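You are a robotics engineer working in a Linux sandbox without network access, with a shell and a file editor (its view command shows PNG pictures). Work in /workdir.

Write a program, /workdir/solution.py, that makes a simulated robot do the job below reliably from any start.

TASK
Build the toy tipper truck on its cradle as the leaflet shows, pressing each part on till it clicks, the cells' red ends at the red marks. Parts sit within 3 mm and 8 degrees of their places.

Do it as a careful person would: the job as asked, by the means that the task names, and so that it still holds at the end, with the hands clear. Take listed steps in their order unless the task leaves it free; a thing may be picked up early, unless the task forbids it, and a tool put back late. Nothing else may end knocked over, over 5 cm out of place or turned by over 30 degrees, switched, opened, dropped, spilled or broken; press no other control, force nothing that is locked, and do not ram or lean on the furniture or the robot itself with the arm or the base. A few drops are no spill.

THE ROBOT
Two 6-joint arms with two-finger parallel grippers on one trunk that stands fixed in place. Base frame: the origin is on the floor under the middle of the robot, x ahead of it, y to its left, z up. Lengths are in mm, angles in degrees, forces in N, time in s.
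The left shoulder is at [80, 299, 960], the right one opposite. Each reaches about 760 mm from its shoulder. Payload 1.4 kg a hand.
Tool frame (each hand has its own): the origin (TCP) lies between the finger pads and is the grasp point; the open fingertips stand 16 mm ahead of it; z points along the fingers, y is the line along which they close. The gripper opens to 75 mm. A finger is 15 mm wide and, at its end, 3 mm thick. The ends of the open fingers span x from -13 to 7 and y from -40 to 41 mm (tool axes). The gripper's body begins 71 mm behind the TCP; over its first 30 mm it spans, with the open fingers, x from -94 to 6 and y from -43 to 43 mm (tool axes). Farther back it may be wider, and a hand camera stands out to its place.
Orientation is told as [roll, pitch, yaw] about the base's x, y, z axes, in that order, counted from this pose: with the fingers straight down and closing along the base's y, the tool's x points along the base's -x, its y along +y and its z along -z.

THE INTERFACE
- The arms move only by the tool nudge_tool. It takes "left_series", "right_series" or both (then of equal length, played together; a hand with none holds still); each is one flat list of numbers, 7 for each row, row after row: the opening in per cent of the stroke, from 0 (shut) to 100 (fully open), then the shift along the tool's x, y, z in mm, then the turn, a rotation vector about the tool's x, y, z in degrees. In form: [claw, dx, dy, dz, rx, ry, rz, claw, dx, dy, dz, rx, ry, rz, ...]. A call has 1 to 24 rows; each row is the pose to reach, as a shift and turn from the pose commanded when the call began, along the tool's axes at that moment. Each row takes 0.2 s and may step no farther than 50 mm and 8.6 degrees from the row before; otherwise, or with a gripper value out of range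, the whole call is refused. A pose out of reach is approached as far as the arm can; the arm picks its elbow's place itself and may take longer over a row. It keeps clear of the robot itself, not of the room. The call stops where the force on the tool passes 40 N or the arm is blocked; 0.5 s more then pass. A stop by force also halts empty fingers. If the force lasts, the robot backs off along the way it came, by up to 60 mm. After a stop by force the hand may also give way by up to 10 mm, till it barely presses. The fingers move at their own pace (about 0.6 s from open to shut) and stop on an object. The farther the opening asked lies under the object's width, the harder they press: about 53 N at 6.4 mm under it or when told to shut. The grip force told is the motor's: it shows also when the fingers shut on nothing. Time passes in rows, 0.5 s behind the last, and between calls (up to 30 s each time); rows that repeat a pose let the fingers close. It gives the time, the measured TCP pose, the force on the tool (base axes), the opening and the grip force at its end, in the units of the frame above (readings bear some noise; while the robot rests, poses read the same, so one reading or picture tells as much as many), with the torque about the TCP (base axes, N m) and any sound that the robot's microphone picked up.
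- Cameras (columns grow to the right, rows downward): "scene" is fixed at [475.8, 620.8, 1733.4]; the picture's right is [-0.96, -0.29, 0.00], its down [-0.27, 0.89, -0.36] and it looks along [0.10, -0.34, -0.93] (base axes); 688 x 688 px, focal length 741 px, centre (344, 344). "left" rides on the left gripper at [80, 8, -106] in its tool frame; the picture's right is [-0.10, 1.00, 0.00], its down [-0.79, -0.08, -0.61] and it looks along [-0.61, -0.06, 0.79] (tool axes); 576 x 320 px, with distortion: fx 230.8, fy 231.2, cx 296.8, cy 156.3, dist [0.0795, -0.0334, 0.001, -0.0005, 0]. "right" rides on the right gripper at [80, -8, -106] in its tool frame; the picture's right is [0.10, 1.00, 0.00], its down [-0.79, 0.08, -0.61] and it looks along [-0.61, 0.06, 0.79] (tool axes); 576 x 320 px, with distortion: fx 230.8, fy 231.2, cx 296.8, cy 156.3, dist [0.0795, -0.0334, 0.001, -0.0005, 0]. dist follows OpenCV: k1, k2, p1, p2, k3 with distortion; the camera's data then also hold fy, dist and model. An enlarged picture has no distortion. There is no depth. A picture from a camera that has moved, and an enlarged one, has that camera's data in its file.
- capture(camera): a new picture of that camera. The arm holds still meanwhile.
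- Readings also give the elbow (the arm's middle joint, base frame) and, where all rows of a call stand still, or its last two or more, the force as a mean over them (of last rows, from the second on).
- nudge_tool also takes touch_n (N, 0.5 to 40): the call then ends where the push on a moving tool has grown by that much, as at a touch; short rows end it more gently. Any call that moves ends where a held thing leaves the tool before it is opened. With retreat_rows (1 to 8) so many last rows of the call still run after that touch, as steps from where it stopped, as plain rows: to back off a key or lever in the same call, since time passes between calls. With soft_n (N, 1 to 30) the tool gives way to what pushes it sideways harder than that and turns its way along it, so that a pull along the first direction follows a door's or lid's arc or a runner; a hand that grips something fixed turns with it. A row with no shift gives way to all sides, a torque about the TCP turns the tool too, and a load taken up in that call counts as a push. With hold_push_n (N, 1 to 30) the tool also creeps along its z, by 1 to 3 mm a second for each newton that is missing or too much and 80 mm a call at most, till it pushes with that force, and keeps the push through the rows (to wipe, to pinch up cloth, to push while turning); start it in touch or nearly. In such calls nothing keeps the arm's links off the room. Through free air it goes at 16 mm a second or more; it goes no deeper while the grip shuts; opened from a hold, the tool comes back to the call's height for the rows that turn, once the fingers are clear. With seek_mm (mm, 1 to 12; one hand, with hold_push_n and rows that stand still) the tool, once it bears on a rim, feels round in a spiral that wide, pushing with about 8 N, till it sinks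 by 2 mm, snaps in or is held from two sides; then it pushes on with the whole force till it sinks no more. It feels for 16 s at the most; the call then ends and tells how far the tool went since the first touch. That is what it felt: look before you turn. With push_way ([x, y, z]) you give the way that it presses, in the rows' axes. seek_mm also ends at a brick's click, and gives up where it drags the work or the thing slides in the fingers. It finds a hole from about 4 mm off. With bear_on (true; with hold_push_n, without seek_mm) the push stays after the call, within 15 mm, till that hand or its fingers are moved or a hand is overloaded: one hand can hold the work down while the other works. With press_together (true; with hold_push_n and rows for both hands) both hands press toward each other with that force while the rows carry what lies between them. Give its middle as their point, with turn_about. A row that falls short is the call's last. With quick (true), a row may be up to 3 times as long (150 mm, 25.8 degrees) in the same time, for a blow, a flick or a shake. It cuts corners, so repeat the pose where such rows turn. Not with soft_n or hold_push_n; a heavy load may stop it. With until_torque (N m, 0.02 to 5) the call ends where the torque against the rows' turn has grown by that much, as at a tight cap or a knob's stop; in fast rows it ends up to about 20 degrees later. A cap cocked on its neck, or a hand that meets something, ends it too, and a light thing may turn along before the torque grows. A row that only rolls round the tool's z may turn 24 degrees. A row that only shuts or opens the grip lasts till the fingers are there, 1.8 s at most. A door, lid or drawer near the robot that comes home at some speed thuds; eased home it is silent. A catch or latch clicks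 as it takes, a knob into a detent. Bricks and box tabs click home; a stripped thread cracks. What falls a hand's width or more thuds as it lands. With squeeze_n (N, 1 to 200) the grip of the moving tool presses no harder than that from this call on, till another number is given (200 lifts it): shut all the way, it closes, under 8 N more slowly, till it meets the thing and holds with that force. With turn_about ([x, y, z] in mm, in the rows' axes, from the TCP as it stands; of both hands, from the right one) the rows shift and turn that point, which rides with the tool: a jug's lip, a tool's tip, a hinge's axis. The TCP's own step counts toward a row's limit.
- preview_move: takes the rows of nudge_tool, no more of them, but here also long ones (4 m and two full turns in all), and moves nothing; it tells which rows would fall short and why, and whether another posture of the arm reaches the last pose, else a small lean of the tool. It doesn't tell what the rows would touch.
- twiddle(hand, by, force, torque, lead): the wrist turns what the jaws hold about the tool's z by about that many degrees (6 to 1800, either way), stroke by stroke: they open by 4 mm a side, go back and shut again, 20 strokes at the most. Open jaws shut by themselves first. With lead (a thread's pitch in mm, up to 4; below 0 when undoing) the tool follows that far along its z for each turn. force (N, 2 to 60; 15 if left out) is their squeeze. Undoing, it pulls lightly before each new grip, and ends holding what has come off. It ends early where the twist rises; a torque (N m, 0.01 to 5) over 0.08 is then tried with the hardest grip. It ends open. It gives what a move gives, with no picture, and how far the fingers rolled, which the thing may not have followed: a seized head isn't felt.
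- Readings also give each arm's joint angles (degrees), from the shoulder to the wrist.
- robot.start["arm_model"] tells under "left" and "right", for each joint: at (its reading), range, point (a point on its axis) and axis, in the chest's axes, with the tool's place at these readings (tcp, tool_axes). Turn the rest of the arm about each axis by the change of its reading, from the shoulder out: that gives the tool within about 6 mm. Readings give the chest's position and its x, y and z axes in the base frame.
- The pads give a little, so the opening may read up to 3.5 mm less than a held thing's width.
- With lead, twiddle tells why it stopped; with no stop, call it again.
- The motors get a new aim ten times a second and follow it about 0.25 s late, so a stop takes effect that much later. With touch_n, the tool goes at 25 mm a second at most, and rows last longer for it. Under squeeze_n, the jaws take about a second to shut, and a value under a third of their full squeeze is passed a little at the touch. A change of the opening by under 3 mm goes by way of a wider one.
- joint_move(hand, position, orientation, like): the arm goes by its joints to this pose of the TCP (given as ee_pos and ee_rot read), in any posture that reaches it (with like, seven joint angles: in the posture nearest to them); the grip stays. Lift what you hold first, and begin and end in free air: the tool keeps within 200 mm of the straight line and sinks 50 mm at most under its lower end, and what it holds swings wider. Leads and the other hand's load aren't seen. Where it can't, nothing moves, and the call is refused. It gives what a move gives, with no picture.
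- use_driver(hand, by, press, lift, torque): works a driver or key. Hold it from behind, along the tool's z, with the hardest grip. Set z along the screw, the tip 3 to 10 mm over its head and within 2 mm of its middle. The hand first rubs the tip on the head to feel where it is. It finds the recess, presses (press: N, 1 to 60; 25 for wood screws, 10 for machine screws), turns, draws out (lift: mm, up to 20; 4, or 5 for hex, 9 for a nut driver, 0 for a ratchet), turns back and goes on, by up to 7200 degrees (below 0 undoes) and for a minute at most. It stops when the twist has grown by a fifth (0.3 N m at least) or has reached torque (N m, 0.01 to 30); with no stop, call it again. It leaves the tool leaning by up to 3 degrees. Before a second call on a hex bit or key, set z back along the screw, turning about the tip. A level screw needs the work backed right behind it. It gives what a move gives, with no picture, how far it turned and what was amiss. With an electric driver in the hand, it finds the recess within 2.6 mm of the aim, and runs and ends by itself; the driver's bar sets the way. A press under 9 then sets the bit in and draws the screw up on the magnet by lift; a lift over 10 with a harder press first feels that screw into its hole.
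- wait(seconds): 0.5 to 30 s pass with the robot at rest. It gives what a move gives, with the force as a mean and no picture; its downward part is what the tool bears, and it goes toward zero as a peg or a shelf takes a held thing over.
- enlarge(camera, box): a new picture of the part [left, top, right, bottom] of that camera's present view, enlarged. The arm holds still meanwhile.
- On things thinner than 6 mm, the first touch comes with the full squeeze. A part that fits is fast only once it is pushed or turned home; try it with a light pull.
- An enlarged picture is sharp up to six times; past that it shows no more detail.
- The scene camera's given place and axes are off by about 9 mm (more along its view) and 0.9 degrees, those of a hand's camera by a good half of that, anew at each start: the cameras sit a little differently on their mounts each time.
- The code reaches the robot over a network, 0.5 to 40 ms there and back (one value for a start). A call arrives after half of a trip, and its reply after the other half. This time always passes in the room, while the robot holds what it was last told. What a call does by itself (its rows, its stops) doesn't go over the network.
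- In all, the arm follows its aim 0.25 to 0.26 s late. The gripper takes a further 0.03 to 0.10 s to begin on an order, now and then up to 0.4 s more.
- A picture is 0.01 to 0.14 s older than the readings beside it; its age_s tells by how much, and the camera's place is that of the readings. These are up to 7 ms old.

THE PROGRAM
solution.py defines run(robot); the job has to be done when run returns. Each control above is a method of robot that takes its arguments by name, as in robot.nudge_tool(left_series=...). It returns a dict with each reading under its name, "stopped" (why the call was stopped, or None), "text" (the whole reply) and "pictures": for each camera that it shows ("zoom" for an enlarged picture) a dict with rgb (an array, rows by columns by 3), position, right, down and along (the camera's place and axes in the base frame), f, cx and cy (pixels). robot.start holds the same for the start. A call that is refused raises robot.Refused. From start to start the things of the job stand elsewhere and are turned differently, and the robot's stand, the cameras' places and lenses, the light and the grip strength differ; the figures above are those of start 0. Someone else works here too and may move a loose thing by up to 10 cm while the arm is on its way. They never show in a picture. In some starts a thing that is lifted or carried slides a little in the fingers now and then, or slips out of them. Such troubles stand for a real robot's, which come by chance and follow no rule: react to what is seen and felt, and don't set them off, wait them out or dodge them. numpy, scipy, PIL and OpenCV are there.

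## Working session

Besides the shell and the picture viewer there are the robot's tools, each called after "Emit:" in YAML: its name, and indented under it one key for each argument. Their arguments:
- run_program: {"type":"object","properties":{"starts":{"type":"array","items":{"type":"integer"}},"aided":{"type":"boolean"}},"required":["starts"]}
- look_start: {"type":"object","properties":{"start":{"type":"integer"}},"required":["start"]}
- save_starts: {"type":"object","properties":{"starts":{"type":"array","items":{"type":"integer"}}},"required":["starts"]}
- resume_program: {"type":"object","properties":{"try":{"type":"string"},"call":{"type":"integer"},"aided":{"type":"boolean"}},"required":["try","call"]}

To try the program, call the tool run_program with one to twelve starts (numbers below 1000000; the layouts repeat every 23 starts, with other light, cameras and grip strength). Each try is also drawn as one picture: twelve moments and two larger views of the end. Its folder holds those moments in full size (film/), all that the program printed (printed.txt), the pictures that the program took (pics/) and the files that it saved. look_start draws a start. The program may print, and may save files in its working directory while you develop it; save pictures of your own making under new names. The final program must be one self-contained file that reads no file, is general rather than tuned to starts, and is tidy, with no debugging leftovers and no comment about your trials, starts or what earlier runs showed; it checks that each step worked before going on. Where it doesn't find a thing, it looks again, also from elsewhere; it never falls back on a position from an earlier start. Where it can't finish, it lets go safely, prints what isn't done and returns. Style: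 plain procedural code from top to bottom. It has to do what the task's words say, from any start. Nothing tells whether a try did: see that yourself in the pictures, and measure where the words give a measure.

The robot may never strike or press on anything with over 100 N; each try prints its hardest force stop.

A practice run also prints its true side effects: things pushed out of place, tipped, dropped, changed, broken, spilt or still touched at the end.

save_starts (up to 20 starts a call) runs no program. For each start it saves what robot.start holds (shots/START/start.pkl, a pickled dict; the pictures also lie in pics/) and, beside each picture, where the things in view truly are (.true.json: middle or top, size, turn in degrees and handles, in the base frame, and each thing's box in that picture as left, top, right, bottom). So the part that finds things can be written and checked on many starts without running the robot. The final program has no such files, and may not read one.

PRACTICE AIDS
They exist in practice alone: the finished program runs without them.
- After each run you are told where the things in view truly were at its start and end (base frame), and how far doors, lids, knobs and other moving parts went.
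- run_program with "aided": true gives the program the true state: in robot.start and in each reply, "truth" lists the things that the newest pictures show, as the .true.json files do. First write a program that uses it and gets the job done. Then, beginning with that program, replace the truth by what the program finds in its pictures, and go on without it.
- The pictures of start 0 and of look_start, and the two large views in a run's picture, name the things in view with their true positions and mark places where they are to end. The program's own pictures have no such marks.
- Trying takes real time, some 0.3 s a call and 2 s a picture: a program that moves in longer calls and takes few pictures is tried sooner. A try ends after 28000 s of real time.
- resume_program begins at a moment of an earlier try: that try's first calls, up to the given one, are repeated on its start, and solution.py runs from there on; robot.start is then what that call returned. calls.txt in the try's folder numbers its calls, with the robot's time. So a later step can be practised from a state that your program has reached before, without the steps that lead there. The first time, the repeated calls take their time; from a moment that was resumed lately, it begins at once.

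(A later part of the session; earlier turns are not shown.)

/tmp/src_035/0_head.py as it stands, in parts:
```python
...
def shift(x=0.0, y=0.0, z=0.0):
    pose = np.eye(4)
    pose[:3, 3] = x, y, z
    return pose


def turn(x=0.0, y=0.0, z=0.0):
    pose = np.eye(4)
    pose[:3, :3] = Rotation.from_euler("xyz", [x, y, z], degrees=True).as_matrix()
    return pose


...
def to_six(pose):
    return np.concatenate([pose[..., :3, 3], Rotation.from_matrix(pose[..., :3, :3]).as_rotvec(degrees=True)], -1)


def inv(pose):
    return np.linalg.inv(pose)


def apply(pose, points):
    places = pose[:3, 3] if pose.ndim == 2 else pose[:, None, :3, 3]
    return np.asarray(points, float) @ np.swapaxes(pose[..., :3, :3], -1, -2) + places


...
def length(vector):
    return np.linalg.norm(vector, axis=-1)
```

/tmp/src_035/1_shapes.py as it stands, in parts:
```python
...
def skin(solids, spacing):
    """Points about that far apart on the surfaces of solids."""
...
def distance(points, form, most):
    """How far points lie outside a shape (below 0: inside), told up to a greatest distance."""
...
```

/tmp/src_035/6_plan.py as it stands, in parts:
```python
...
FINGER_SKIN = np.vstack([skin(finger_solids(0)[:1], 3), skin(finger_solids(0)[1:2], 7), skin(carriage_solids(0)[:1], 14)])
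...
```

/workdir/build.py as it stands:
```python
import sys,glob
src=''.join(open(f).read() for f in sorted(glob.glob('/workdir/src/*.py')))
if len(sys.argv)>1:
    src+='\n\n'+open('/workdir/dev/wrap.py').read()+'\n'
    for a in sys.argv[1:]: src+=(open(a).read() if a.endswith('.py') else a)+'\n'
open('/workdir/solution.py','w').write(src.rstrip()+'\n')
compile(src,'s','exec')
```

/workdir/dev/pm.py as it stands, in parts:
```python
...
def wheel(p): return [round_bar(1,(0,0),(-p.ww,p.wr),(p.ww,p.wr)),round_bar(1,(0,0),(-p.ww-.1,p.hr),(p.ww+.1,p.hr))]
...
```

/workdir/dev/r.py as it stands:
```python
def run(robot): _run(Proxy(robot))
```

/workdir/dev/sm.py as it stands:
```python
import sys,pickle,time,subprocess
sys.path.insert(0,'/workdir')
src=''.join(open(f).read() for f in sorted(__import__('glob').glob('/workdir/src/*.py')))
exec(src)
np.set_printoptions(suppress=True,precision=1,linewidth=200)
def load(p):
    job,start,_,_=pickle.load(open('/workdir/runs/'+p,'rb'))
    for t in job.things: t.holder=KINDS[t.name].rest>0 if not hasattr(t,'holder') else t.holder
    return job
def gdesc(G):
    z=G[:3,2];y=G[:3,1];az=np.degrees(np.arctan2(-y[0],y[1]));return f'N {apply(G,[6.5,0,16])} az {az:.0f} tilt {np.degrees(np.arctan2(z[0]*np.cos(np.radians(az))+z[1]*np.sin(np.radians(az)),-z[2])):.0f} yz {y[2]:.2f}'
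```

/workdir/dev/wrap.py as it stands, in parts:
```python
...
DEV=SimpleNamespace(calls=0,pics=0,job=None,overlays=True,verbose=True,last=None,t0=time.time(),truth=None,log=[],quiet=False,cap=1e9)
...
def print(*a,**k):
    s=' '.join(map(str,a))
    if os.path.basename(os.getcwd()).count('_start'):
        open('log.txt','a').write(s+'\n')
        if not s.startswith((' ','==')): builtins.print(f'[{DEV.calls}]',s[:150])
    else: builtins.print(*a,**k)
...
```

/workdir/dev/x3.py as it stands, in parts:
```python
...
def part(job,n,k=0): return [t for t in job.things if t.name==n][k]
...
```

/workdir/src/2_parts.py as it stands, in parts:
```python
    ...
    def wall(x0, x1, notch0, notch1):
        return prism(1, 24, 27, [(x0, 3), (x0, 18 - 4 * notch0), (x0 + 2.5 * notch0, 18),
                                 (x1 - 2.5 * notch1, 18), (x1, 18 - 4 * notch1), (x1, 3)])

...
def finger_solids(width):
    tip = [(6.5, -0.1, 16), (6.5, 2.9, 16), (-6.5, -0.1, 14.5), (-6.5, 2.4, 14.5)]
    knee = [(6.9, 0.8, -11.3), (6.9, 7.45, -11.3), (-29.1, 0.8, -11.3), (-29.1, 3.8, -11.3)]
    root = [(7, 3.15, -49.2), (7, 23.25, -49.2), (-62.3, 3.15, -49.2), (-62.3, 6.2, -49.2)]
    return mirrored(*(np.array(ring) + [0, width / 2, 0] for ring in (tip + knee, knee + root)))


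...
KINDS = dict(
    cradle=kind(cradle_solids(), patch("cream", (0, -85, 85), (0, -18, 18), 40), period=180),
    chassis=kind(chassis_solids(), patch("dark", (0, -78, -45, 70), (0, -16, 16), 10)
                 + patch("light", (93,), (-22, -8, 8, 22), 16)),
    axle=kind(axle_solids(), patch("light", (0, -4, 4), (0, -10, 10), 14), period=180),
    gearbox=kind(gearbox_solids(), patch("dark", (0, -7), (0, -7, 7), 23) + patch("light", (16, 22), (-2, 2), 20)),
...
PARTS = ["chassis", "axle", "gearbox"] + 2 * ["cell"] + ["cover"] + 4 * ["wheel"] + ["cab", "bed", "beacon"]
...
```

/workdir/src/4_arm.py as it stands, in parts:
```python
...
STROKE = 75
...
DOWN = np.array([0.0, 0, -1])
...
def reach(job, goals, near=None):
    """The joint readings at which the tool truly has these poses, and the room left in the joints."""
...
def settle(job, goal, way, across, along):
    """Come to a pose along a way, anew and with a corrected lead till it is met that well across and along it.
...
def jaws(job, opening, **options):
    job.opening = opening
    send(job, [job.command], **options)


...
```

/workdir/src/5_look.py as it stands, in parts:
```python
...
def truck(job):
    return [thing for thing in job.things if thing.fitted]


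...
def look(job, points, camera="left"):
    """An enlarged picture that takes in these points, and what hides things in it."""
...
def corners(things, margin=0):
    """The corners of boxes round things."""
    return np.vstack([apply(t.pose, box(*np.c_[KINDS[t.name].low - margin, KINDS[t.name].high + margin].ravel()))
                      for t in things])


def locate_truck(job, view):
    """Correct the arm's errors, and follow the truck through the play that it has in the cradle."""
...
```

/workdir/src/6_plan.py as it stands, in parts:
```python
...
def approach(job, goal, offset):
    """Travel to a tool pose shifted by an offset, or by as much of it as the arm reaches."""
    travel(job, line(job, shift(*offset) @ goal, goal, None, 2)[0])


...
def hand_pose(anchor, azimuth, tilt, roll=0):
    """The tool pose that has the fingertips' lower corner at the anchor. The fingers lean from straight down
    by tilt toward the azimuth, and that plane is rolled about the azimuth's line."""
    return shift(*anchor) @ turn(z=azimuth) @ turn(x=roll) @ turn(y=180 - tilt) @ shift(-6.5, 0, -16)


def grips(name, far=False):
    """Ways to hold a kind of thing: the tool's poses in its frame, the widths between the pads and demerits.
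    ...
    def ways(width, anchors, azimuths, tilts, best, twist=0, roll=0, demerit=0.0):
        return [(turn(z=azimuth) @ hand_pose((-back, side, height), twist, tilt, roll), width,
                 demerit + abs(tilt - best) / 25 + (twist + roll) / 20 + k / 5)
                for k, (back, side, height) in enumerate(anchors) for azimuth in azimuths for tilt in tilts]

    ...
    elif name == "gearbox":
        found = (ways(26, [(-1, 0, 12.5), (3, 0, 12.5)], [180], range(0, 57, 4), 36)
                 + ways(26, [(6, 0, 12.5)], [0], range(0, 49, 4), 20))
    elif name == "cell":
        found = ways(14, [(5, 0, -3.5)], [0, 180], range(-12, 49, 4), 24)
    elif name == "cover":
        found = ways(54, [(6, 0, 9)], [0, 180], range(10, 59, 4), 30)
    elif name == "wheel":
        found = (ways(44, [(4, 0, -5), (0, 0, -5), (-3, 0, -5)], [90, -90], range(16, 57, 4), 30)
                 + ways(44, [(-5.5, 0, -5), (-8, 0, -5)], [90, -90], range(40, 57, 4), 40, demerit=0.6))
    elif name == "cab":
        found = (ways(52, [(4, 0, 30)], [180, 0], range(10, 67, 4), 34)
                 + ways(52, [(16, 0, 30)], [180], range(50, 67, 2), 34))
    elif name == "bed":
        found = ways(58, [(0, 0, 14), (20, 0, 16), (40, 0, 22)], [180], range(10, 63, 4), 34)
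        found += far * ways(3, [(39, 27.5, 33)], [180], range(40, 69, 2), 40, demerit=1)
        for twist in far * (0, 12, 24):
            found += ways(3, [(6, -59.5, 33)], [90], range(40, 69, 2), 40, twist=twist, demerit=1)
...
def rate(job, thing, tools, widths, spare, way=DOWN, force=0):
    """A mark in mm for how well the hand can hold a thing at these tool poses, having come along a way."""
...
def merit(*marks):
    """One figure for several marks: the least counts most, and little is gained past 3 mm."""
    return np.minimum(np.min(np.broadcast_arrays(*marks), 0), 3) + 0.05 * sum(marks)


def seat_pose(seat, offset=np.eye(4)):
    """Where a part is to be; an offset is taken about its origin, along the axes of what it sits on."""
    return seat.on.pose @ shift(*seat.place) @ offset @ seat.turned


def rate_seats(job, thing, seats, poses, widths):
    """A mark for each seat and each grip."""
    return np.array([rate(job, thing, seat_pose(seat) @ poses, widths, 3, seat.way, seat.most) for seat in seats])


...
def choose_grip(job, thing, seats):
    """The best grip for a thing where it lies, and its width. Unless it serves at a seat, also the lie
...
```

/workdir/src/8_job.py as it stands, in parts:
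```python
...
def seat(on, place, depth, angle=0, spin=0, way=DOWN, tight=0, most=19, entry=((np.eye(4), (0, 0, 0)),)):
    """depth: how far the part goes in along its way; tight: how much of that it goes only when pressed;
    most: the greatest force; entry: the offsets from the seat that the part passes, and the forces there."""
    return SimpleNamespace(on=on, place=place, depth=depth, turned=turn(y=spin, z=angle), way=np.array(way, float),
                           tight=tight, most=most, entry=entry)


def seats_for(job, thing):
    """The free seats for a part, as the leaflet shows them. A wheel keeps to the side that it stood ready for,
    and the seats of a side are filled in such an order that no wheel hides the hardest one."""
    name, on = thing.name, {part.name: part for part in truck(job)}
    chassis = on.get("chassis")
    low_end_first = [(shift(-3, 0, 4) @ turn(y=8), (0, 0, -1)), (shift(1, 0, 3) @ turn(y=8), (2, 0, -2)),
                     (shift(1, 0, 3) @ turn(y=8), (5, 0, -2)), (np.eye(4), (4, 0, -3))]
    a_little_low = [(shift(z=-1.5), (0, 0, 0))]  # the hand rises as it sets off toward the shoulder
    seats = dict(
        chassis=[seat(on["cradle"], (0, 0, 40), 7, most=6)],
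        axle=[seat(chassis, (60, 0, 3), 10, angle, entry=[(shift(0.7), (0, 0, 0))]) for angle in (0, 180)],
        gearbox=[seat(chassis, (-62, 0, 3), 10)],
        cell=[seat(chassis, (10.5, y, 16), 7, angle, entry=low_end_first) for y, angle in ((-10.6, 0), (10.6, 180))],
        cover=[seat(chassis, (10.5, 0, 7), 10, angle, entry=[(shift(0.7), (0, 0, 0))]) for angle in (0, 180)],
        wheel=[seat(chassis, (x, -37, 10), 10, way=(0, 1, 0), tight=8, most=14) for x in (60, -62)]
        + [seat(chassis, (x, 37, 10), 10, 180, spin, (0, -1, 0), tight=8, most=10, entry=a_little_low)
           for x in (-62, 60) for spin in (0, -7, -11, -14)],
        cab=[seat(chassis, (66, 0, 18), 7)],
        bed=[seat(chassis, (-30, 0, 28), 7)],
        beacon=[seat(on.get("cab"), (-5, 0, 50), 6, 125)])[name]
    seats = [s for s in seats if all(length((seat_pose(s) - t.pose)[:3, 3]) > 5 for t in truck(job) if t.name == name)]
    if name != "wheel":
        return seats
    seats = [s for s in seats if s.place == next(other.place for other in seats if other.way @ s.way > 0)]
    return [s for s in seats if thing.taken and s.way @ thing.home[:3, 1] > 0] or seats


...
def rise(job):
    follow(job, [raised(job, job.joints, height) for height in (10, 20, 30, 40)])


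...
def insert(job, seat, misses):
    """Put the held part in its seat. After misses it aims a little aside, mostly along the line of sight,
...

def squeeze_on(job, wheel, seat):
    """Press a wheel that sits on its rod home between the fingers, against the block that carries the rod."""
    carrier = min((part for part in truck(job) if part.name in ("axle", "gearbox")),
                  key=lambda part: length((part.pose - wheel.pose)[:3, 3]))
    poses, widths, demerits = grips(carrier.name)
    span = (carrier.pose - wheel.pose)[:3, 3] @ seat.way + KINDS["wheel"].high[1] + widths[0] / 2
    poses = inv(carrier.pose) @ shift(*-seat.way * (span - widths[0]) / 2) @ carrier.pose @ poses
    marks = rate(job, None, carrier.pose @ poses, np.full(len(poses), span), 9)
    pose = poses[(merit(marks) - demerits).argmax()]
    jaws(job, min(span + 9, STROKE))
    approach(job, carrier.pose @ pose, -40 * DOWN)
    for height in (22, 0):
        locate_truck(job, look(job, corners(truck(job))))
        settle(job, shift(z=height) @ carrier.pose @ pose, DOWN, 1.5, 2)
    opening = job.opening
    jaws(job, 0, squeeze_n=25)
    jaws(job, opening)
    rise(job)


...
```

```bash
cd /workdir; cat > /tmp/t2.py <<'E'
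exec(open('/workdir/dev/sm.py').read())
print(len(FINGER_SKIN))
for ck in ('035_start10/ck_cover1','035_start6/ck_cover1','035_start8/ck_cover1','036_start4'):
    job=load(ck+'.pkl') if '/' in ck else load('035_start10/ck_cover1.pkl')
    if '/' not in ck: j=load(ck+'/ck_ready.pkl');job.errors,job.base,job.arm=j.errors,j.base,j.arm
    for t in job.things:
        if t.name=='wheel' and t.pose[1,3]>0 and t.pose[1,1]>0: t.pose=t.pose@turn(z=180);t.home=t.pose.copy()
    for name in PARTS[6:]:
        t=min([t for t in job.things if t.name==name and not t.fitted],key=lambda t:t.pose[:2,3]@[1,.7])
        seats=seats_for(job,t);t0=time.time()
        g,w,lie=choose_grip(job,t,seats);t.taken=True;seats=seats_for(job,t)
        m=rate_seats(job,t,seats,g[None],np.array([w]))[:,0];s=seats[m.argmax()]
        q=reach(job,shift(*-15*s.way)@seat_pose(s)@g)[0];q0=reach(job,t.pose@g)[0]
        print(name,t.pose[:2,3],len(seats),gdesc(g),lie,s.place,'spin',to_six(s.turned)[3:],m,f'e pick {q0[2]:.0f} seat {q[2]:.0f} {time.time()-t0:.1f}s')
        t.pose,t.fitted=seat_pose(s),True
        if name=='wheel':
            carrier = min((part for part in truck(job) if part.name in ("axle", "gearbox")),key=lambda part: length((part.pose - t.pose)[:3, 3]))
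            poses, widths, demerits = grips(carrier.name);t.pose=shift(*-5*s.way)@t.pose
            span = (carrier.pose - t.pose)[:3, 3] @ s.way + KINDS["wheel"].high[1] + widths[0] / 2
            poses = inv(carrier.pose) @ shift(*-s.way * (span - widths[0]) / 2) @ carrier.pose @ poses
            marks = rate(job, None, carrier.pose @ poses, np.full(len(poses), span), 9);k=(merit(marks) - demerits).argmax()
            print('     squeeze',span,gdesc(carrier.pose@poses[k]),marks[k],reach(job,carrier.pose@poses[k])[0]);t.pose=seat_pose(s)
    print()
E
python3 /tmp/t2.py
```

```text
420
wheel [187.6 -41.8] 1 N [-0. -4. -5.] az 90 tilt 36 yz 0.00 None (60, -37, 10) spin [0. 0. 0.] [3.4] e pick 119 seat 102 1.3s
     squeeze 64.9984752009531 N [ 66.2 -17.1  51.6] az -179 tilt 28 yz 0.01 0.6876451498769178 [ 22.9  53.5  64.2  51.1 116.8  64.6]
wheel [188.1  19.5] 4 N [-0.  4. -5.] az -90 tilt 28 yz 0.00 (0, 0) (-62, 37, 10) spin [ 21.9  -0.  178.7] [-99. -99. -99. -96.] e pick 90 seat 18 4.4s
     squeeze 63.19156671326702 N [-62.8  17.9  55.4] az -179 tilt 48 yz 0.01 0.7913305421205905 [ 17.8  70.3  37.9  44.9 132.4  51.7]
wheel [267.4 -41.7] 1 N [-0. -4. -5.] az 90 tilt 32 yz 0.00 None (-62, -37, 10) spin [0. 0. 0.] [3.2] e pick 119 seat 65 1.2s
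     squeeze 62.9984752009531 N [-62.8 -19.2  55.4] az -179 tilt 44 yz 0.01 2.7949994128317215 [ 14.8  59.9  57.   37.3 128.   50.3]
wheel [268.4  19.8] 4 N [ 0. -3. -5.] az -90 tilt 28 yz 0.00 None (60, 37, 10) spin [ 11.   -0.  179.7] [1.6 2.4 2.2 1.4] e pick 92 seat 55 1.3s
     squeeze 65.19156671326704 N [66.2 18.  51.6] az -179 tilt 28 yz 0.01 0.6876321578374416 [ 24.4  64.8  42.3  62.3 117.1  66.2]
cab [-184.8  -84. ] 1 N [ 4. -0. 30.] az 180 tilt 46 yz 0.00 None (66, 0, 18) spin [0. 0. 0.] [3.7] e pick 61 seat 64 0.3s
bed [-209.3   14.1] 1 N [59.5 -6.  33. ] az 102 tilt 60 yz 0.00 (0, 0) (-30, 0, 28) spin [0. 0. 0.] [1.7] e pick 60 seat 112 2.5s
beacon [-272.2  -78.4] 1 N [-3.  0.  4.] az -0 tilt 52 yz 0.00 (0, 0) (-5, 0, 50) spin [  0.   0. 125.] [4.1] e pick 45 seat 107 0.7s

wheel [189.8 -40.6] 1 N [-0. -4. -5.] az 90 tilt 36 yz 0.00 None (60, -37, 10) spin [0. 0. 0.] [3.4] e pick 118 seat 101 1.5s
     squeeze 65.14607879372574 N [ 66.1 -17.9  52.2] az 180 tilt 28 yz -0.01 0.689488324673988 [ 21.4  56.8  58.7  56.1 114.   62.4]
wheel [189.6  19.5] 4 N [-0.  4. -5.] az -90 tilt 28 yz 0.00 (0, 0) (-62, 37, 10) spin [  0.   0. 180.] [-99. -99. -99. -99.] e pick 88 seat 150 4.7s
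     squeeze 63.051766543482366 N [-58.9  18.6  56. ] az 180 tilt 52 yz -0.01 0.1104724748892153 [ 17.8  73.7  34.1  45.4 133.   49. ]
wheel [270.7 -40.7] 1 N [-0. -4. -5.] az 90 tilt 36 yz 0.00 None (-62, -37, 10) spin [0. 0. 0.] [3.2] e pick 123 seat 67 1.5s
     squeeze 63.14607879372573 N [-62.9 -18.5  56. ] az 180 tilt 48 yz -0.01 2.4047016788107562 [ 14.6  62.1  55.4  36.7 128.4  47.6]
wheel [270.3  19.5] 4 N [ 0. -3. -5.] az -90 tilt 28 yz 0.00 None (60, 37, 10) spin [ 17.3  -0.  179.2] [0.7 2.  2.2 1.4] e pick 91 seat 57 1.1s
     squeeze 65.05176654348236 N [66.1 17.2 52.2] az 180 tilt 36 yz -0.01 0.6707516534077809 [ 25.3  65.2  44.2  60.5 122.1  65. ]
cab [-196.5  -78.6] 1 N [16. -0. 30.] az 180 tilt 56 yz 0.00 None (66, 0, 18) spin [0. 0. 0.] [3.9] e pick 62 seat 69 0.2s
bed [-253.1    9.8] 1 N [59.5 -6.  33. ] az 114 tilt 62 yz 0.00 (0, 0) (-30, 0, 28) spin [0. 0. 0.] [-0.3] e pick 49 seat 116 1.2s
beacon [-300.5  -96.3] 1 N [ 0.  -0.   7.5] az -19 tilt 57 yz 0.41 (0, 0) (-5, 0, 50) spin [  0.   0. 125.] [2.6] e pick 36 seat 114 0.6s

wheel [189.1 -40.9] 1 N [-0. -4. -5.] az 90 tilt 36 yz 0.00 None (60, -37, 10) spin [0. 0. 0.] [3.4] e pick 121 seat 105 1.5s
     squeeze 65.06554640191379 N [ 66.4 -17.5  52.2] az 180 tilt 28 yz 0.00 0.6897775464831248 [ 22.4  50.3  69.7  46.  114.6  68.2]
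wheel [188.9  19.3] 4 N [-0.  4. -5.] az -90 tilt 28 yz 0.00 (0, 0) (-62, 37, 10) spin [ 21.9  -0.  178.7] [-99.  -99.  -96.   -1.6] e pick 93 seat 28 4.9s
     squeeze 63.13351469583362 N [-62.6  18.8  55.6] az 180 tilt 52 yz 0.00 2.486034299445385 [ 18.2  63.1  54.   30.4 133.6  54.1]
wheel [269.7 -41. ] 1 N [-0. -4. -5.] az 90 tilt 32 yz 0.00 None (-62, -37, 10) spin [0. 0. 0.] [3.2] e pick 121 seat 69 1.5s
     squeeze 63.06554640191381 N [-62.6 -18.3  55.6] az 180 tilt 44 yz 0.00 2.9796783046401383 [ 14.2  56.5  63.   31.7 125.5  53.8]
wheel [269.4  19.3] 4 N [ 0. -3. -5.] az -90 tilt 24 yz 0.00 None (60, 37, 10) spin [ 21.9  -0.  178.7] [1.  2.1 2.6 2.8] e pick 89 seat 59 1.2s
     squeeze 65.13351469583361 N [66.4 17.6 52.2] az 180 tilt 28 yz 0.00 0.6897771152967458 [ 23.9  60.1  51.   55.5 114.9  69.9]
cab [-201.5  -70. ] 1 N [16. -0. 30.] az 180 tilt 50 yz 0.00 None (66, 0, 18) spin [0. 0. 0.] [4.5] e pick 59 seat 73 0.3s
bed [-247.8    7.5] 1 N [59.5 -6.  33. ] az 114 tilt 58 yz 0.00 (0, 0) (-30, 0, 28) spin [0. 0. 0.] [0.6] e pick 61 seat 115 1.9s
beacon [-257.   -85.2] 1 N [-3.  0.  4.] az -0 tilt 52 yz 0.00 None (-5, 0, 50) spin [  0.   0. 125.] [4.1] e pick 61 seat 111 0.3s

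wheel [187.6 -41.8] 1 N [-0. -4. -5.] az 90 tilt 36 yz 0.00 None (60, -37, 10) spin [0. 0. 0.] [3.4] e pick 115 seat 94 1.1s
     squeeze 64.9984752009531 N [ 66.2 -17.1  51.6] az -179 tilt 28 yz 0.01 0.6876451498769178 [ 21.7  58.7  54.9  58.7 114.9  63.5]
wheel [188.1  19.5] 4 N [-0.  4. -5.] az -90 tilt 28 yz 0.00 (0, 0) (-62, 37, 10) spin [  0.   0. 180.] [-99. -99. -99. -99.] e pick 85 seat 94 3.6s
     squeeze 63.19156671326702 N [-62.8  17.9  55.4] az -179 tilt 56 yz 0.01 -1.4098454005853398 [ 19.   73.5  36.6  40.  136.7  48.2]
wheel [267.4 -41.7] 1 N [-0. -4. -5.] az 90 tilt 44 yz 0.00 None (-62, -37, 10) spin [0. 0. 0.] [3.4] e pick 131 seat 68 1.2s
     squeeze 62.9984752009531 N [-58.8 -19.2  55.4] az -179 tilt 48 yz 0.01 2.091879598364469 [ 15.5  64.1  51.3  39.6 129.1  49.2]
wheel [268.4  19.8] 4 N [ 0. -8. -5.] az -90 tilt 40 yz 0.00 None (60, 37, 10) spin [ 11.   -0.  179.7] [0.1 1.8 1.7 0.5] e pick 106 seat 67 1.0s
     squeeze 65.19156671326704 N [66.2 18.  51.6] az -179 tilt 36 yz 0.01 0.6876321578374487 [ 25.8  66.9  40.8  62.7 122.9  66. ]
cab [-184.8  -84. ] 1 N [16. -0. 30.] az 180 tilt 52 yz 0.00 None (66, 0, 18) spin [0. 0. 0.] [3.7] e pick 60 seat 66 0.2s
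bed [-209.3   14.1] 1 N [59.5 -6.  33. ] az 114 tilt 56 yz 0.00 (0, 0) (-30, 0, 28) spin [0. 0. 0.] [0.8] e pick 43 seat 104 1.3s
beacon [-272.2  -78.4] 1 N [0. 0. 8.] az -23 tilt 58 yz 0.48 (0, 0) (-5, 0, 50) spin [  0.   0. 125.] [2.1] e pick 34 seat 112 0.4s
```

```bash
cd /workdir; cat > /tmp/e.py <<'E'
import sys
sys.path.insert(0,'/workdir/dev'); from ed import *
sub('8_job.py','''    return [s for s in seats if thing.taken and s.way @ thing.home[:3, 1] > 0] or seats
''','''    ready = thing.home if thing.taken else thing.pose
    return [s for s in seats if ready is not None and s.way @ ready[:3, 1] > 0] or seats
''')
fn('8_job.py','squeeze_on','''def squeeze_on(job, wheel, seat):
    """Press a wheel that sits on its rod home between the fingers, against the block that carries the rod.
    One finger goes down outside the wheel, the other between that block and the chassis's far wall."""
    block = min((part for part in truck(job) if part.name in ("axle", "gearbox")),
                key=lambda part: length((part.pose - wheel.pose)[:3, 3]))
    inner, outer = 17.3, (block.pose - wheel.pose)[:3, 3] @ seat.way + 13
    opening = min(inner + outer, STROKE)
    poses, _, demerits = grips(block.name)
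    tools = shift(*seat.way * (inner - opening / 2)) @ block.pose @ poses
    goal = tools[(merit(rate(job, None, tools, np.full(len(tools), opening), 0)) - demerits).argmax()]
    jaws(job, opening)
    approach(job, goal, -40 * DOWN)
    for height in (22, 0):
        locate_truck(job, look(job, corners(truck(job))))
        settle(job, shift(z=height) @ goal, DOWN, 1.2, 2)
    jaws(job, 0, squeeze_n=25)
    jaws(job, opening)
    rise(job)
''')
sub('8_job.py','''    block = min((part''','''    carrier = min((part''')
sub('8_job.py','''                key=lambda part: length((part.pose - wheel''','''                  key=lambda part: length((part.pose - wheel''')
sub('8_job.py','block.pose','carrier.pose',0)
sub('8_job.py','block.name','carrier.name',0)
sub('8_job.py',"the chassis's far wall","the wall on the other side")
E
python3 /tmp/e.py; python3 - <<'E'
s=open('/tmp/t2.py').read()
i=s.index("            span = (");j=s.index("    print()")
s=s[:i]+'''            inner, outer = 17.3, (carrier.pose - t.pose)[:3, 3] @ s.way + 13;opening = min(inner + outer, STROKE)
            tools = shift(*s.way * (inner - opening / 2)) @ carrier.pose @ poses
            marks=rate(job, None, tools, np.full(len(tools), opening), 0);k=(merit(marks) - demerits).argmax()
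            print('     squeeze',round(opening),gdesc(tools[k]),marks[k].round(1),reach(job,tools[k])[0]);t.pose=seat_pose(s)
'''+s[j:]
open('/tmp/t2.py','w').write(s.replace('PARTS[6:]','PARTS[6:10]'))
E
python3 /tmp/t2.py
```

```text
420
wheel [187.6 -41.8] 1 N [-0. -4. -5.] az 90 tilt 36 yz 0.00 None (60, -37, 10) spin [0. 0. 0.] [3.4] e pick 119 seat 102 0.5s
     squeeze 72 N [ 66.2 -18.4  51.6] az -179 tilt 28 yz 0.01 0.4 [ 22.9  53.2  64.8  50.7 116.8  64.5]
wheel [188.1  19.5] 4 N [ 0.  -5.5 -5. ] az -90 tilt 48 yz 0.00 None (-62, 37, 10) spin [  0.   0. 180.] [ 1.1 -0.1 -1.2 -3.3] e pick 113 seat 49 1.4s
     squeeze 72 N [-62.8  18.2  55.4] az -179 tilt 48 yz 0.01 0.8 [ 17.8  70.5  37.6  45.  132.5  51.7]
wheel [267.4 -41.7] 1 N [-0. -4. -5.] az 90 tilt 32 yz 0.00 None (-62, -37, 10) spin [0. 0. 0.] [3.2] e pick 119 seat 65 0.4s
     squeeze 72 N [-62.8 -19.5  55.4] az -179 tilt 44 yz 0.01 2.8 [ 14.8  59.8  57.1  37.3 128.   50.3]
wheel [268.4  19.8] 4 N [ 0. -3. -5.] az -90 tilt 28 yz 0.00 None (60, 37, 10) spin [ 11.   -0.  179.7] [1.6 2.4 2.2 1.4] e pick 92 seat 55 1.6s
     squeeze 72 N [66.2 19.3 51.6] az -179 tilt 28 yz 0.01 0.8 [ 24.5  65.4  41.2  62.9 117.1  66.3]

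wheel [189.8 -40.6] 1 N [-0. -4. -5.] az 90 tilt 36 yz 0.00 None (60, -37, 10) spin [0. 0. 0.] [3.4] e pick 118 seat 101 0.6s
     squeeze 72 N [ 66.1 -19.2  52.2] az 180 tilt 28 yz -0.01 0.6 [ 21.3  56.4  59.5  55.7 114.   62.3]
wheel [189.6  19.5] 4 N [ 0.  -5.5 -5. ] az -90 tilt 48 yz 0.00 None (-62, 37, 10) spin [  0.   0. 180.] [ 0.7 -0.1 -1.3 -3.3] e pick 112 seat 40 1.5s
     squeeze 72 N [-58.9  18.9  56. ] az 180 tilt 52 yz -0.01 0.1 [ 17.8  73.9  33.7  45.6 133.   49. ]
wheel [270.7 -40.7] 1 N [-0. -4. -5.] az 90 tilt 36 yz 0.00 None (-62, -37, 10) spin [0. 0. 0.] [3.2] e pick 123 seat 67 0.5s
     squeeze 72 N [-62.9 -18.8  56. ] az 180 tilt 48 yz -0.01 2.4 [ 14.6  62.   55.6  36.6 128.4  47.6]
wheel [270.3  19.5] 4 N [ 0. -3. -5.] az -90 tilt 28 yz 0.00 None (60, 37, 10) spin [ 17.3  -0.  179.2] [0.7 2.  2.2 1.4] e pick 91 seat 57 1.6s
     squeeze 72 N [66.1 18.5 52.2] az 180 tilt 36 yz -0.01 0.5 [ 25.4  65.8  43.   61.1 122.1  65.1]

wheel [189.1 -40.9] 1 N [-0. -4. -5.] az 90 tilt 36 yz 0.00 None (60, -37, 10) spin [0. 0. 0.] [3.4] e pick 121 seat 105 0.6s
     squeeze 72 N [ 66.4 -18.8  52.2] az 180 tilt 28 yz 0.00 0.5 [ 22.4  49.9  70.3  45.7 114.6  68.2]
wheel [188.9  19.3] 4 N [ 0.  -5.5 -5. ] az -90 tilt 44 yz 0.00 None (-62, 37, 10) spin [  0.   0. 180.] [ 1.5 -0.8 -1.5 -1.8] e pick 112 seat 45 1.7s
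     squeeze 72 N [-62.6  19.1  55.6] az 180 tilt 52 yz 0.00 2.5 [ 18.3  63.2  53.8  30.5 133.6  54.1]
wheel [269.7 -41. ] 1 N [-0. -4. -5.] az 90 tilt 32 yz 0.00 None (-62, -37, 10) spin [0. 0. 0.] [3.2] e pick 121 seat 69 0.5s
     squeeze 72 N [-62.6 -18.6  55.6] az 180 tilt 44 yz 0.00 3.2 [ 14.2  56.4  63.1  31.6 125.5  53.8]
wheel [269.4  19.3] 4 N [ 0. -3. -5.] az -90 tilt 24 yz 0.00 None (60, 37, 10) spin [ 21.9  -0.  178.7] [1.  2.1 2.6 2.8] e pick 89 seat 59 1.5s
     squeeze 72 N [66.4 18.9 52.2] az 180 tilt 28 yz 0.00 0.6 [ 24.   60.6  50.1  56.  114.9  69.9]

wheel [187.6 -41.8] 1 N [-0. -4. -5.] az 90 tilt 36 yz 0.00 None (60, -37, 10) spin [0. 0. 0.] [3.4] e pick 115 seat 94 0.4s
     squeeze 72 N [ 66.2 -18.4  51.6] az -179 tilt 28 yz 0.01 0.4 [ 21.7  58.3  55.7  58.3 114.9  63.4]
wheel [188.1  19.5] 4 N [ 0.  -5.5 -5. ] az -90 tilt 48 yz 0.00 None (-62, 37, 10) spin [ 11.   -0.  179.7] [-96.   -0.1  -1.2  -3.3] e pick 109 seat 34 1.1s
     squeeze 72 N [-62.8  18.2  55.4] az -179 tilt 56 yz 0.01 -1.4 [ 19.   73.7  36.3  40.2 136.7  48.2]
wheel [267.4 -41.7] 1 N [-0. -4. -5.] az 90 tilt 44 yz 0.00 None (-62, -37, 10) spin [0. 0. 0.] [3.4] e pick 131 seat 68 0.5s
     squeeze 72 N [-58.8 -19.5  55.4] az -179 tilt 48 yz 0.01 2.1 [ 15.5  64.   51.4  39.5 129.1  49.2]
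wheel [268.4  19.8] 4 N [ 0. -8. -5.] az -90 tilt 40 yz 0.00 None (60, 37, 10) spin [ 11.   -0.  179.7] [0.1 1.8 1.7 0.5] e pick 106 seat 67 1.5s
     squeeze 72 N [66.2 19.3 51.6] az -179 tilt 36 yz 0.01 0.7 [ 25.9  67.5  39.5  63.4 122.9  66.1]
```

```bash
cd /workdir; cat > /tmp/fr.py <<'E'
exec(open('/workdir/dev/sm.py').read())
job=load('035_start10/ck_cover1.pkl')
ch=[t for t in truck(job) if t.name=='chassis'][0]
F=skin(finger_solids(0)[:2],1.2)
def lim(T,w):
    f=F+[0,w/2,0];P=apply(T,np.vstack([f,f*[1,-1,1]]));best=(9,None)
    for t in truck(job):
        d=distance(apply(inv(t.pose),P),KINDS[t.name].form,6);k=d.argmin()
        if d[k]<best[0]: best=(d[k],apply(inv(ch.pose),P[k]).round().astype(int))
    return best
for back in (-5.5,-8):
  for tilt in (36,40,44,48):
    out=''
    for spin in (0,-4,-7,-11,-14):
        s=seat(ch,(-62,37,10),10,180,spin,(0,-1,0),tight=8,most=14)
        G=turn(z=-90)@hand_pose((-back,0,-5),0,tilt)
        T=seat_pose(s)@G
        q,room=reach(job,shift(0,15,0)@T)
        c,p=lim(T,44);c2,_=lim(T,47)
        out+=f' | e{q[2]:3.0f} c{c:4.1f}/{c2:4.1f} {",".join(map(str,p))}'
    print(f'{back:4} {tilt}',out)
E
python3 /tmp/fr.py
```

```text
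-5.5 36  | e 18 c 4.2/ 3.0 -28,20,35 | e 18 c 1.4/ 0.4 -26,20,33 | e 18 c-0.6/-1.4 -24,19,33 | e 34 c-1.9/-1.8 -23,19,30 | e 42 c-1.4/-1.7 -23,20,27
-5.5 40  | e 18 c 3.1/ 1.9 -28,18,34 | e 31 c 1.1/-0.3 -26,19,33 | e 39 c-0.4/-1.5 -25,19,33 | e 47 c-2.1/-2.4 -23,19,30 | e 52 c-2.8/-3.2 -24,18,25
-5.5 44  | e 37 c 1.8/ 1.8 -88,28,19 | e 45 c 1.1/ 0.0 -28,18,29 | e 50 c-0.2/-1.4 -25,19,33 | e 56 c-1.8/-2.6 -23,19,31 | e 60 c-2.6/-3.3 -24,18,25
-5.5 48  | e 49 c 0.4/ 0.4 -86,27,18 | e 55 c 1.4/ 0.2 -28,18,29 | e 58 c 0.2/-1.0 -25,18,33 | e 63 c-1.7/-2.1 -23,19,32 | e 66 c-2.3/-3.4 -24,18,25
  -8 36  | e 18 c 5.0/ 4.0 -28,23,35 | e 18 c 2.0/ 1.4 -25,20,36 | e 18 c 0.1/ 0.0 -24,20,34 | e 32 c-1.3/-1.2 -23,19,33 | e 40 c-1.9/-1.6 -23,19,31
  -8 40  | e 18 c 3.2/ 2.2 -28,21,34 | e 28 c 0.6/-0.5 -26,20,33 | e 37 c-1.2/-1.7 -24,19,32 | e 46 c-1.2/-1.3 -22,20,31 | e 51 c-2.3/-2.2 -23,20,26
  -8 44  | e 34 c 2.4/ 1.3 -27,17,34 | e 44 c 0.5/-0.7 -25,18,33 | e 49 c-0.9/-1.7 -24,18,32 | e 55 c-2.2/-3.0 -24,19,26 | e 59 c-3.3/-3.1 -23,19,25
  -8 48  | e 47 c 2.1/ 1.3 -85,29,19 | e 53 c 0.7/-0.3 -26,16,29 | e 57 c-0.6/-1.6 -25,19,33 | e 62 c-2.0/-2.9 -24,18,26 | e 65 c-3.0/-3.3 -24,19,25
```

```bash
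cd /workdir; cat > /tmp/e.py <<'E'
import sys
sys.path.insert(0,'/workdir/dev'); from ed import *
sub('8_job.py','for spin in (0, -7, -11, -14)]','for spin in (0, -2, -4, -10)]')
sub('6_plan.py','''        found = (ways(44, [(4, 0, -5), (0, 0, -5), (-3, 0, -5)], [90, -90], range(16, 57, 4), 30)
                 + ways(44, [(-5.5, 0, -5), (-8, 0, -5)], [90, -90], range(40, 57, 4), 40, demerit=0.6))''',
'''        found = (ways(44, [(4, 0, -5), (0, 0, -5), (-3, 0, -5)], [90, -90], range(16, 53, 4), 30)
                 + ways(44, [(-5.5, 0, -5), (-7.5, 0, -5)], [-90], range(40, 55, 2), 40, demerit=0.6))''')
E
python3 /tmp/e.py; python3 /tmp/t2.py | grep -v squeeze | grep "37, 10"|grep -v -e "-37"
```

```text
wheel [188.1  19.5] 4 N [ 0.  -5.5 -5. ] az -90 tilt 48 yz 0.00 None (-62, 37, 10) spin [  3.1  -0.  180. ] [ 1.1  1.5  0.9 -1.4] e pick 113 seat 52 0.8s
wheel [268.4  19.8] 4 N [ 0. -3. -5.] az -90 tilt 28 yz 0.00 None (60, 37, 10) spin [ 15.7  -0.  179.3] [1.6 1.6 1.7 2.2] e pick 92 seat 58 0.9s
wheel [189.6  19.5] 4 N [ 0.  -5.5 -5. ] az -90 tilt 48 yz 0.00 None (-62, 37, 10) spin [  3.1  -0.  180. ] [ 0.7  1.2  0.9 -1.5] e pick 112 seat 44 0.8s
wheel [270.3  19.5] 4 N [ 0. -3. -5.] az -90 tilt 28 yz 0.00 None (60, 37, 10) spin [ 15.7  -0.  179.3] [0.7 1.2 1.5 2.2] e pick 91 seat 56 0.9s
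wheel [188.9  19.3] 4 N [ 0.  -5.5 -5. ] az -90 tilt 46 yz 0.00 None (-62, 37, 10) spin [  0.   0. 180.] [ 1.7  0.9  0.5 -0.6] e pick 114 seat 50 1.0s
wheel [269.4  19.3] 4 N [ 0. -3. -5.] az -90 tilt 24 yz 0.00 None (60, 37, 10) spin [ 15.7  -0.  179.3] [1.  1.4 1.7 2.5] e pick 89 seat 54 1.2s
wheel [188.1  19.5] 4 N [ 0.  -5.5 -5. ] az -90 tilt 50 yz 0.00 None (-62, 37, 10) spin [  6.3  -0.  179.9] [-96.  -96.   -0.   -1.7] e pick 111 seat 33 0.9s
wheel [268.4  19.8] 4 N [ 0.  -7.5 -5. ] az -90 tilt 40 yz 0.00 None (60, 37, 10) spin [ 15.7  -0.  179.3] [-0.4 -0.2  0.6  1.7] e pick 106 seat 70 1.3s
```

```bash
cd /workdir; cat >> dev/f1.py <<'E'
_ph=press_home
def press_home(job,s,g,l):
    if DEV.mode=='soft': s=SimpleNamespace(**{**vars(s),'most':3})
    _ph(job,s,g,l)
E
cat > dev/plans.py <<'E'
SEED=1
P1=dict(parts='chassis axle gearbox wheel:soft wheel:soft wheel:soft wheel:soft bed'.split(),cap=750,each=150)
PLANS={31:P1,48:P1}
E
python3 build.py dev/x3.py dev/plans.py dev/f1.py dev/r.py; rm -rf /tmp/src_038; cp -r src /tmp/src_038
```

```text
(no output)
```

Emit:
run_program:
  starts: [4,6,31,48]
  aided: true

```text
start 4: the program ran to its end; ended at 624 s after 316 calls; force stops 0; side effects: none; picture: runs/038_start4/film.png
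truly, at the start (base frame, mm): truck chassis middle [536.0, 224.0, 765.0], turned -136.0 degrees; drive gearbox middle [508.0, 350.0, 759.0], turned -57.0 degrees; front axle middle [394.0, 270.0, 755.0], turned -53.0 degrees; truck wheel middle [439.0, 73.0, 776.0], turned -135.0 degrees; truck wheel middle [382.0, 17.0, 776.0], turned -135.0 degrees; truck wheel middle [482.0, 30.0, 776.0], turned -135.0 degrees; truck wheel middle [425.0, -26.0, 776.0], turned -135.0 degrees; pen cell middle [365.0, 169.0, 761.0], turned -135.0 degrees; pen cell middle [393.0, 142.0, 761.0], turned -135.0 degrees; battery cover middle [584.0, 433.0, 758.0], turned -148.0 degrees; truck cab middle [638.0, 331.0, 776.0], turned -133.0 degrees; roof beacon middle [687.0, 364.0, 756.0], turned -105.0 degrees; tipper bed middle [751.0, 303.0, 769.0], turned -145.0 degrees
truly, at the end (base frame, mm): truck chassis middle [600.0, 175.0, 805.0], turned -135.0 degrees; drive gearbox middle [508.0, 350.0, 759.0], turned -57.0 degrees; front axle middle [395.0, 269.0, 755.0], turned -75.0 degrees; truck wheel middle [439.0, 73.0, 776.0], turned -135.0 degrees; truck wheel middle [382.0, 17.0, 776.0], turned -135.0 degrees; truck wheel middle [482.0, 30.0, 776.0], turned -135.0 degrees; truck wheel middle [425.0, -26.0, 776.0], turned -135.0 degrees; pen cell middle [365.0, 169.0, 761.0], turned -135.0 degrees; pen cell middle [393.0, 142.0, 761.0], turned -135.0 degrees; battery cover middle [584.0, 433.0, 758.0], turned -148.0 degrees; truck cab middle [638.0, 331.0, 776.0], turned -133.0 degrees; roof beacon middle [687.0, 364.0, 756.0], turned -105.0 degrees; tipper bed middle [751.0, 303.0, 769.0], turned -145.0 degrees
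[110] axle: the axle lies badly in the fingers
[302] FAILED axle TimeoutError('cap')
[302] stop
[317] Not fitted: axle, gearbox, cell, cell, cover, wheel, wheel, wheel, wheel, cab, bed, beacon

start 6: the program ran to its end; ended at 528 s after 301 calls; force stops 0; side effects: none; picture: runs/038_start6/film.png
truly, at the start (base frame, mm): truck chassis middle [530.0, 243.0, 765.0], turned -131.0 degrees; drive gearbox middle [512.0, 375.0, 759.0], turned -45.0 degrees; front axle middle [462.0, 280.0, 755.0], turned -53.0 degrees; truck wheel middle [439.0, 73.0, 776.0], turned -135.0 degrees; truck wheel middle [382.0, 17.0, 776.0], turned -135.0 degrees; truck wheel middle [482.0, 30.0, 776.0], turned -135.0 degrees; truck wheel middle [425.0, -26.0, 776.0], turned -135.0 degrees; pen cell middle [365.0, 169.0, 761.0], turned -135.0 degrees; pen cell middle [393.0, 142.0, 761.0], turned -135.0 degrees; battery cover middle [620.0, 428.0, 758.0], turned -134.0 degrees; truck cab middle [684.0, 371.0, 776.0], turned -135.0 degrees; roof beacon middle [745.0, 457.0, 756.0], turned -105.0 degrees; tipper bed middle [786.0, 348.0, 769.0], turned -139.0 degrees
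truly, at the end (base frame, mm): truck chassis middle [599.0, 175.0, 805.0], turned -136.0 degrees; drive gearbox middle [512.0, 375.0, 759.0], turned -45.0 degrees; front axle middle [453.0, 280.0, 755.0], turned -3.0 degrees; truck wheel middle [439.0, 73.0, 776.0], turned -135.0 degrees; truck wheel middle [382.0, 17.0, 776.0], turned -135.0 degrees; truck wheel middle [482.0, 30.0, 776.0], turned -135.0 degrees; truck wheel middle [425.0, -26.0, 776.0], turned -135.0 degrees; pen cell middle [365.0, 169.0, 761.0], turned -135.0 degrees; pen cell middle [393.0, 142.0, 761.0], turned -135.0 degrees; battery cover middle [620.0, 428.0, 758.0], turned -134.0 degrees; truck cab middle [684.0, 371.0, 776.0], turned -135.0 degrees; roof beacon middle [745.0, 457.0, 756.0], turned -105.0 degrees; tipper bed middle [786.0, 348.0, 769.0], turned -139.0 degrees
[106] axle: the axle lies badly in the fingers
[138] axle: the axle lies badly in the fingers
[171] axle: the axle lies badly in the fingers
[200] axle: the axle lies badly in the fingers
[229] axle: the axle lies badly in the fingers
[259] axle: the axle lies badly in the fingers
[299] FAILED axle TimeoutError('cap')
[299] stop
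[302] Not fitted: axle, gearbox, cell, cell, cover, wheel, wheel, wheel, wheel, cab, bed, beacon

start 31: the program ran to its end; ended at 889 s after 486 calls; force stops 0; side effects: none; picture: runs/038_start31/film.png
truly, at the start (base frame, mm): truck chassis middle [532.0, 250.0, 765.0], turned -130.0 degrees; drive gearbox middle [511.0, 369.0, 759.0], turned -57.0 degrees; front axle middle [438.0, 278.0, 755.0], turned -61.0 degrees; truck wheel middle [439.0, 73.0, 776.0], turned -135.0 degrees; truck wheel middle [382.0, 17.0, 776.0], turned -135.0 degrees; truck wheel middle [482.0, 30.0, 776.0], turned -135.0 degrees; truck wheel middle [425.0, -26.0, 776.0], turned -135.0 degrees; pen cell middle [365.0, 169.0, 761.0], turned -135.0 degrees; pen cell middle [393.0, 142.0, 761.0], turned -135.0 degrees; battery cover middle [641.0, 431.0, 758.0], turned -145.0 degrees; truck cab middle [694.0, 369.0, 776.0], turned -133.0 degrees; roof beacon middle [722.0, 418.0, 756.0], turned -144.0 degrees; tipper bed middle [781.0, 346.0, 769.0], turned -137.0 degrees
truly, at the end (base frame, mm): truck chassis middle [599.0, 175.0, 805.0], turned -136.0 degrees; drive gearbox middle [638.0, 212.0, 803.0], turned -135.0 degrees; front axle middle [558.0, 135.0, 798.0], turned 44.0 degrees; truck wheel middle [532.0, 161.0, 798.0], turned -136.0 degrees; truck wheel middle [619.0, 247.0, 798.0], turned -135.0 degrees; truck wheel middle [672.0, 194.0, 798.0], turned -135.0 degrees; truck wheel middle [584.0, 108.0, 798.0], turned -136.0 degrees; pen cell middle [365.0, 169.0, 761.0], turned -135.0 degrees; pen cell middle [393.0, 142.0, 761.0], turned -135.0 degrees; battery cover middle [641.0, 431.0, 758.0], turned -145.0 degrees; truck cab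 middle [694.0, 369.0, 776.0], turned -133.0 degrees; roof beacon middle [722.0, 418.0, 756.0], turned -144.0 degrees; tipper bed middle [623.0, 198.0, 837.0], turned -135.0 degrees
[486] Not fitted: cell, cell, cover, cab, beacon

start 48: the program ran to its end; ended at 1069 s after 571 calls; force stops 0; side effects: none; picture: runs/038_start48/film.png
truly, at the start (base frame, mm): truck chassis middle [528.0, 233.0, 765.0], turned -138.0 degrees; drive gearbox middle [488.0, 343.0, 759.0], turned -34.0 degrees; front axle middle [428.0, 238.0, 755.0], turned -48.0 degrees; truck wheel middle [439.0, 73.0, 776.0], turned -135.0 degrees; truck wheel middle [382.0, 17.0, 776.0], turned -135.0 degrees; truck wheel middle [482.0, 30.0, 776.0], turned -135.0 degrees; truck wheel middle [425.0, -26.0, 776.0], turned -135.0 degrees; pen cell middle [365.0, 169.0, 761.0], turned -135.0 degrees; pen cell middle [393.0, 142.0, 761.0], turned -135.0 degrees; battery cover middle [621.0, 419.0, 758.0], turned -137.0 degrees; truck cab middle [683.0, 355.0, 776.0], turned -133.0 degrees; roof beacon middle [686.0, 442.0, 756.0], turned -161.0 degrees; tipper bed middle [781.0, 325.0, 769.0], turned -135.0 degrees
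truly, at the end (base frame, mm): truck chassis middle [599.0, 175.0, 805.0], turned -136.0 degrees; drive gearbox middle [637.0, 212.0, 803.0], turned -136.0 degrees; front axle middle [558.0, 135.0, 798.0], turned 44.0 degrees; truck wheel middle [532.0, 161.0, 798.0], turned -136.0 degrees; truck wheel middle [618.0, 248.0, 798.0], turned -136.0 degrees; truck wheel middle [672.0, 194.0, 798.0], turned -136.0 degrees; truck wheel middle [584.0, 108.0, 798.0], turned -136.0 degrees; pen cell middle [365.0, 169.0, 761.0], turned -135.0 degrees; pen cell middle [393.0, 142.0, 761.0], turned -135.0 degrees; battery cover middle [621.0, 419.0, 758.0], turned -137.0 degrees; truck cab middle [683.0, 355.0, 776.0], turned -133.0 degrees; roof beacon middle [686.0, 442.0, 756.0], turned -161.0 degrees; tipper bed middle [623.0, 198.0, 837.0], turned -135.0 degrees
[446] FAILED wheel TimeoutError('cap')
[572] Not fitted: cell, cell, cover, wheel, cab, beacon
```

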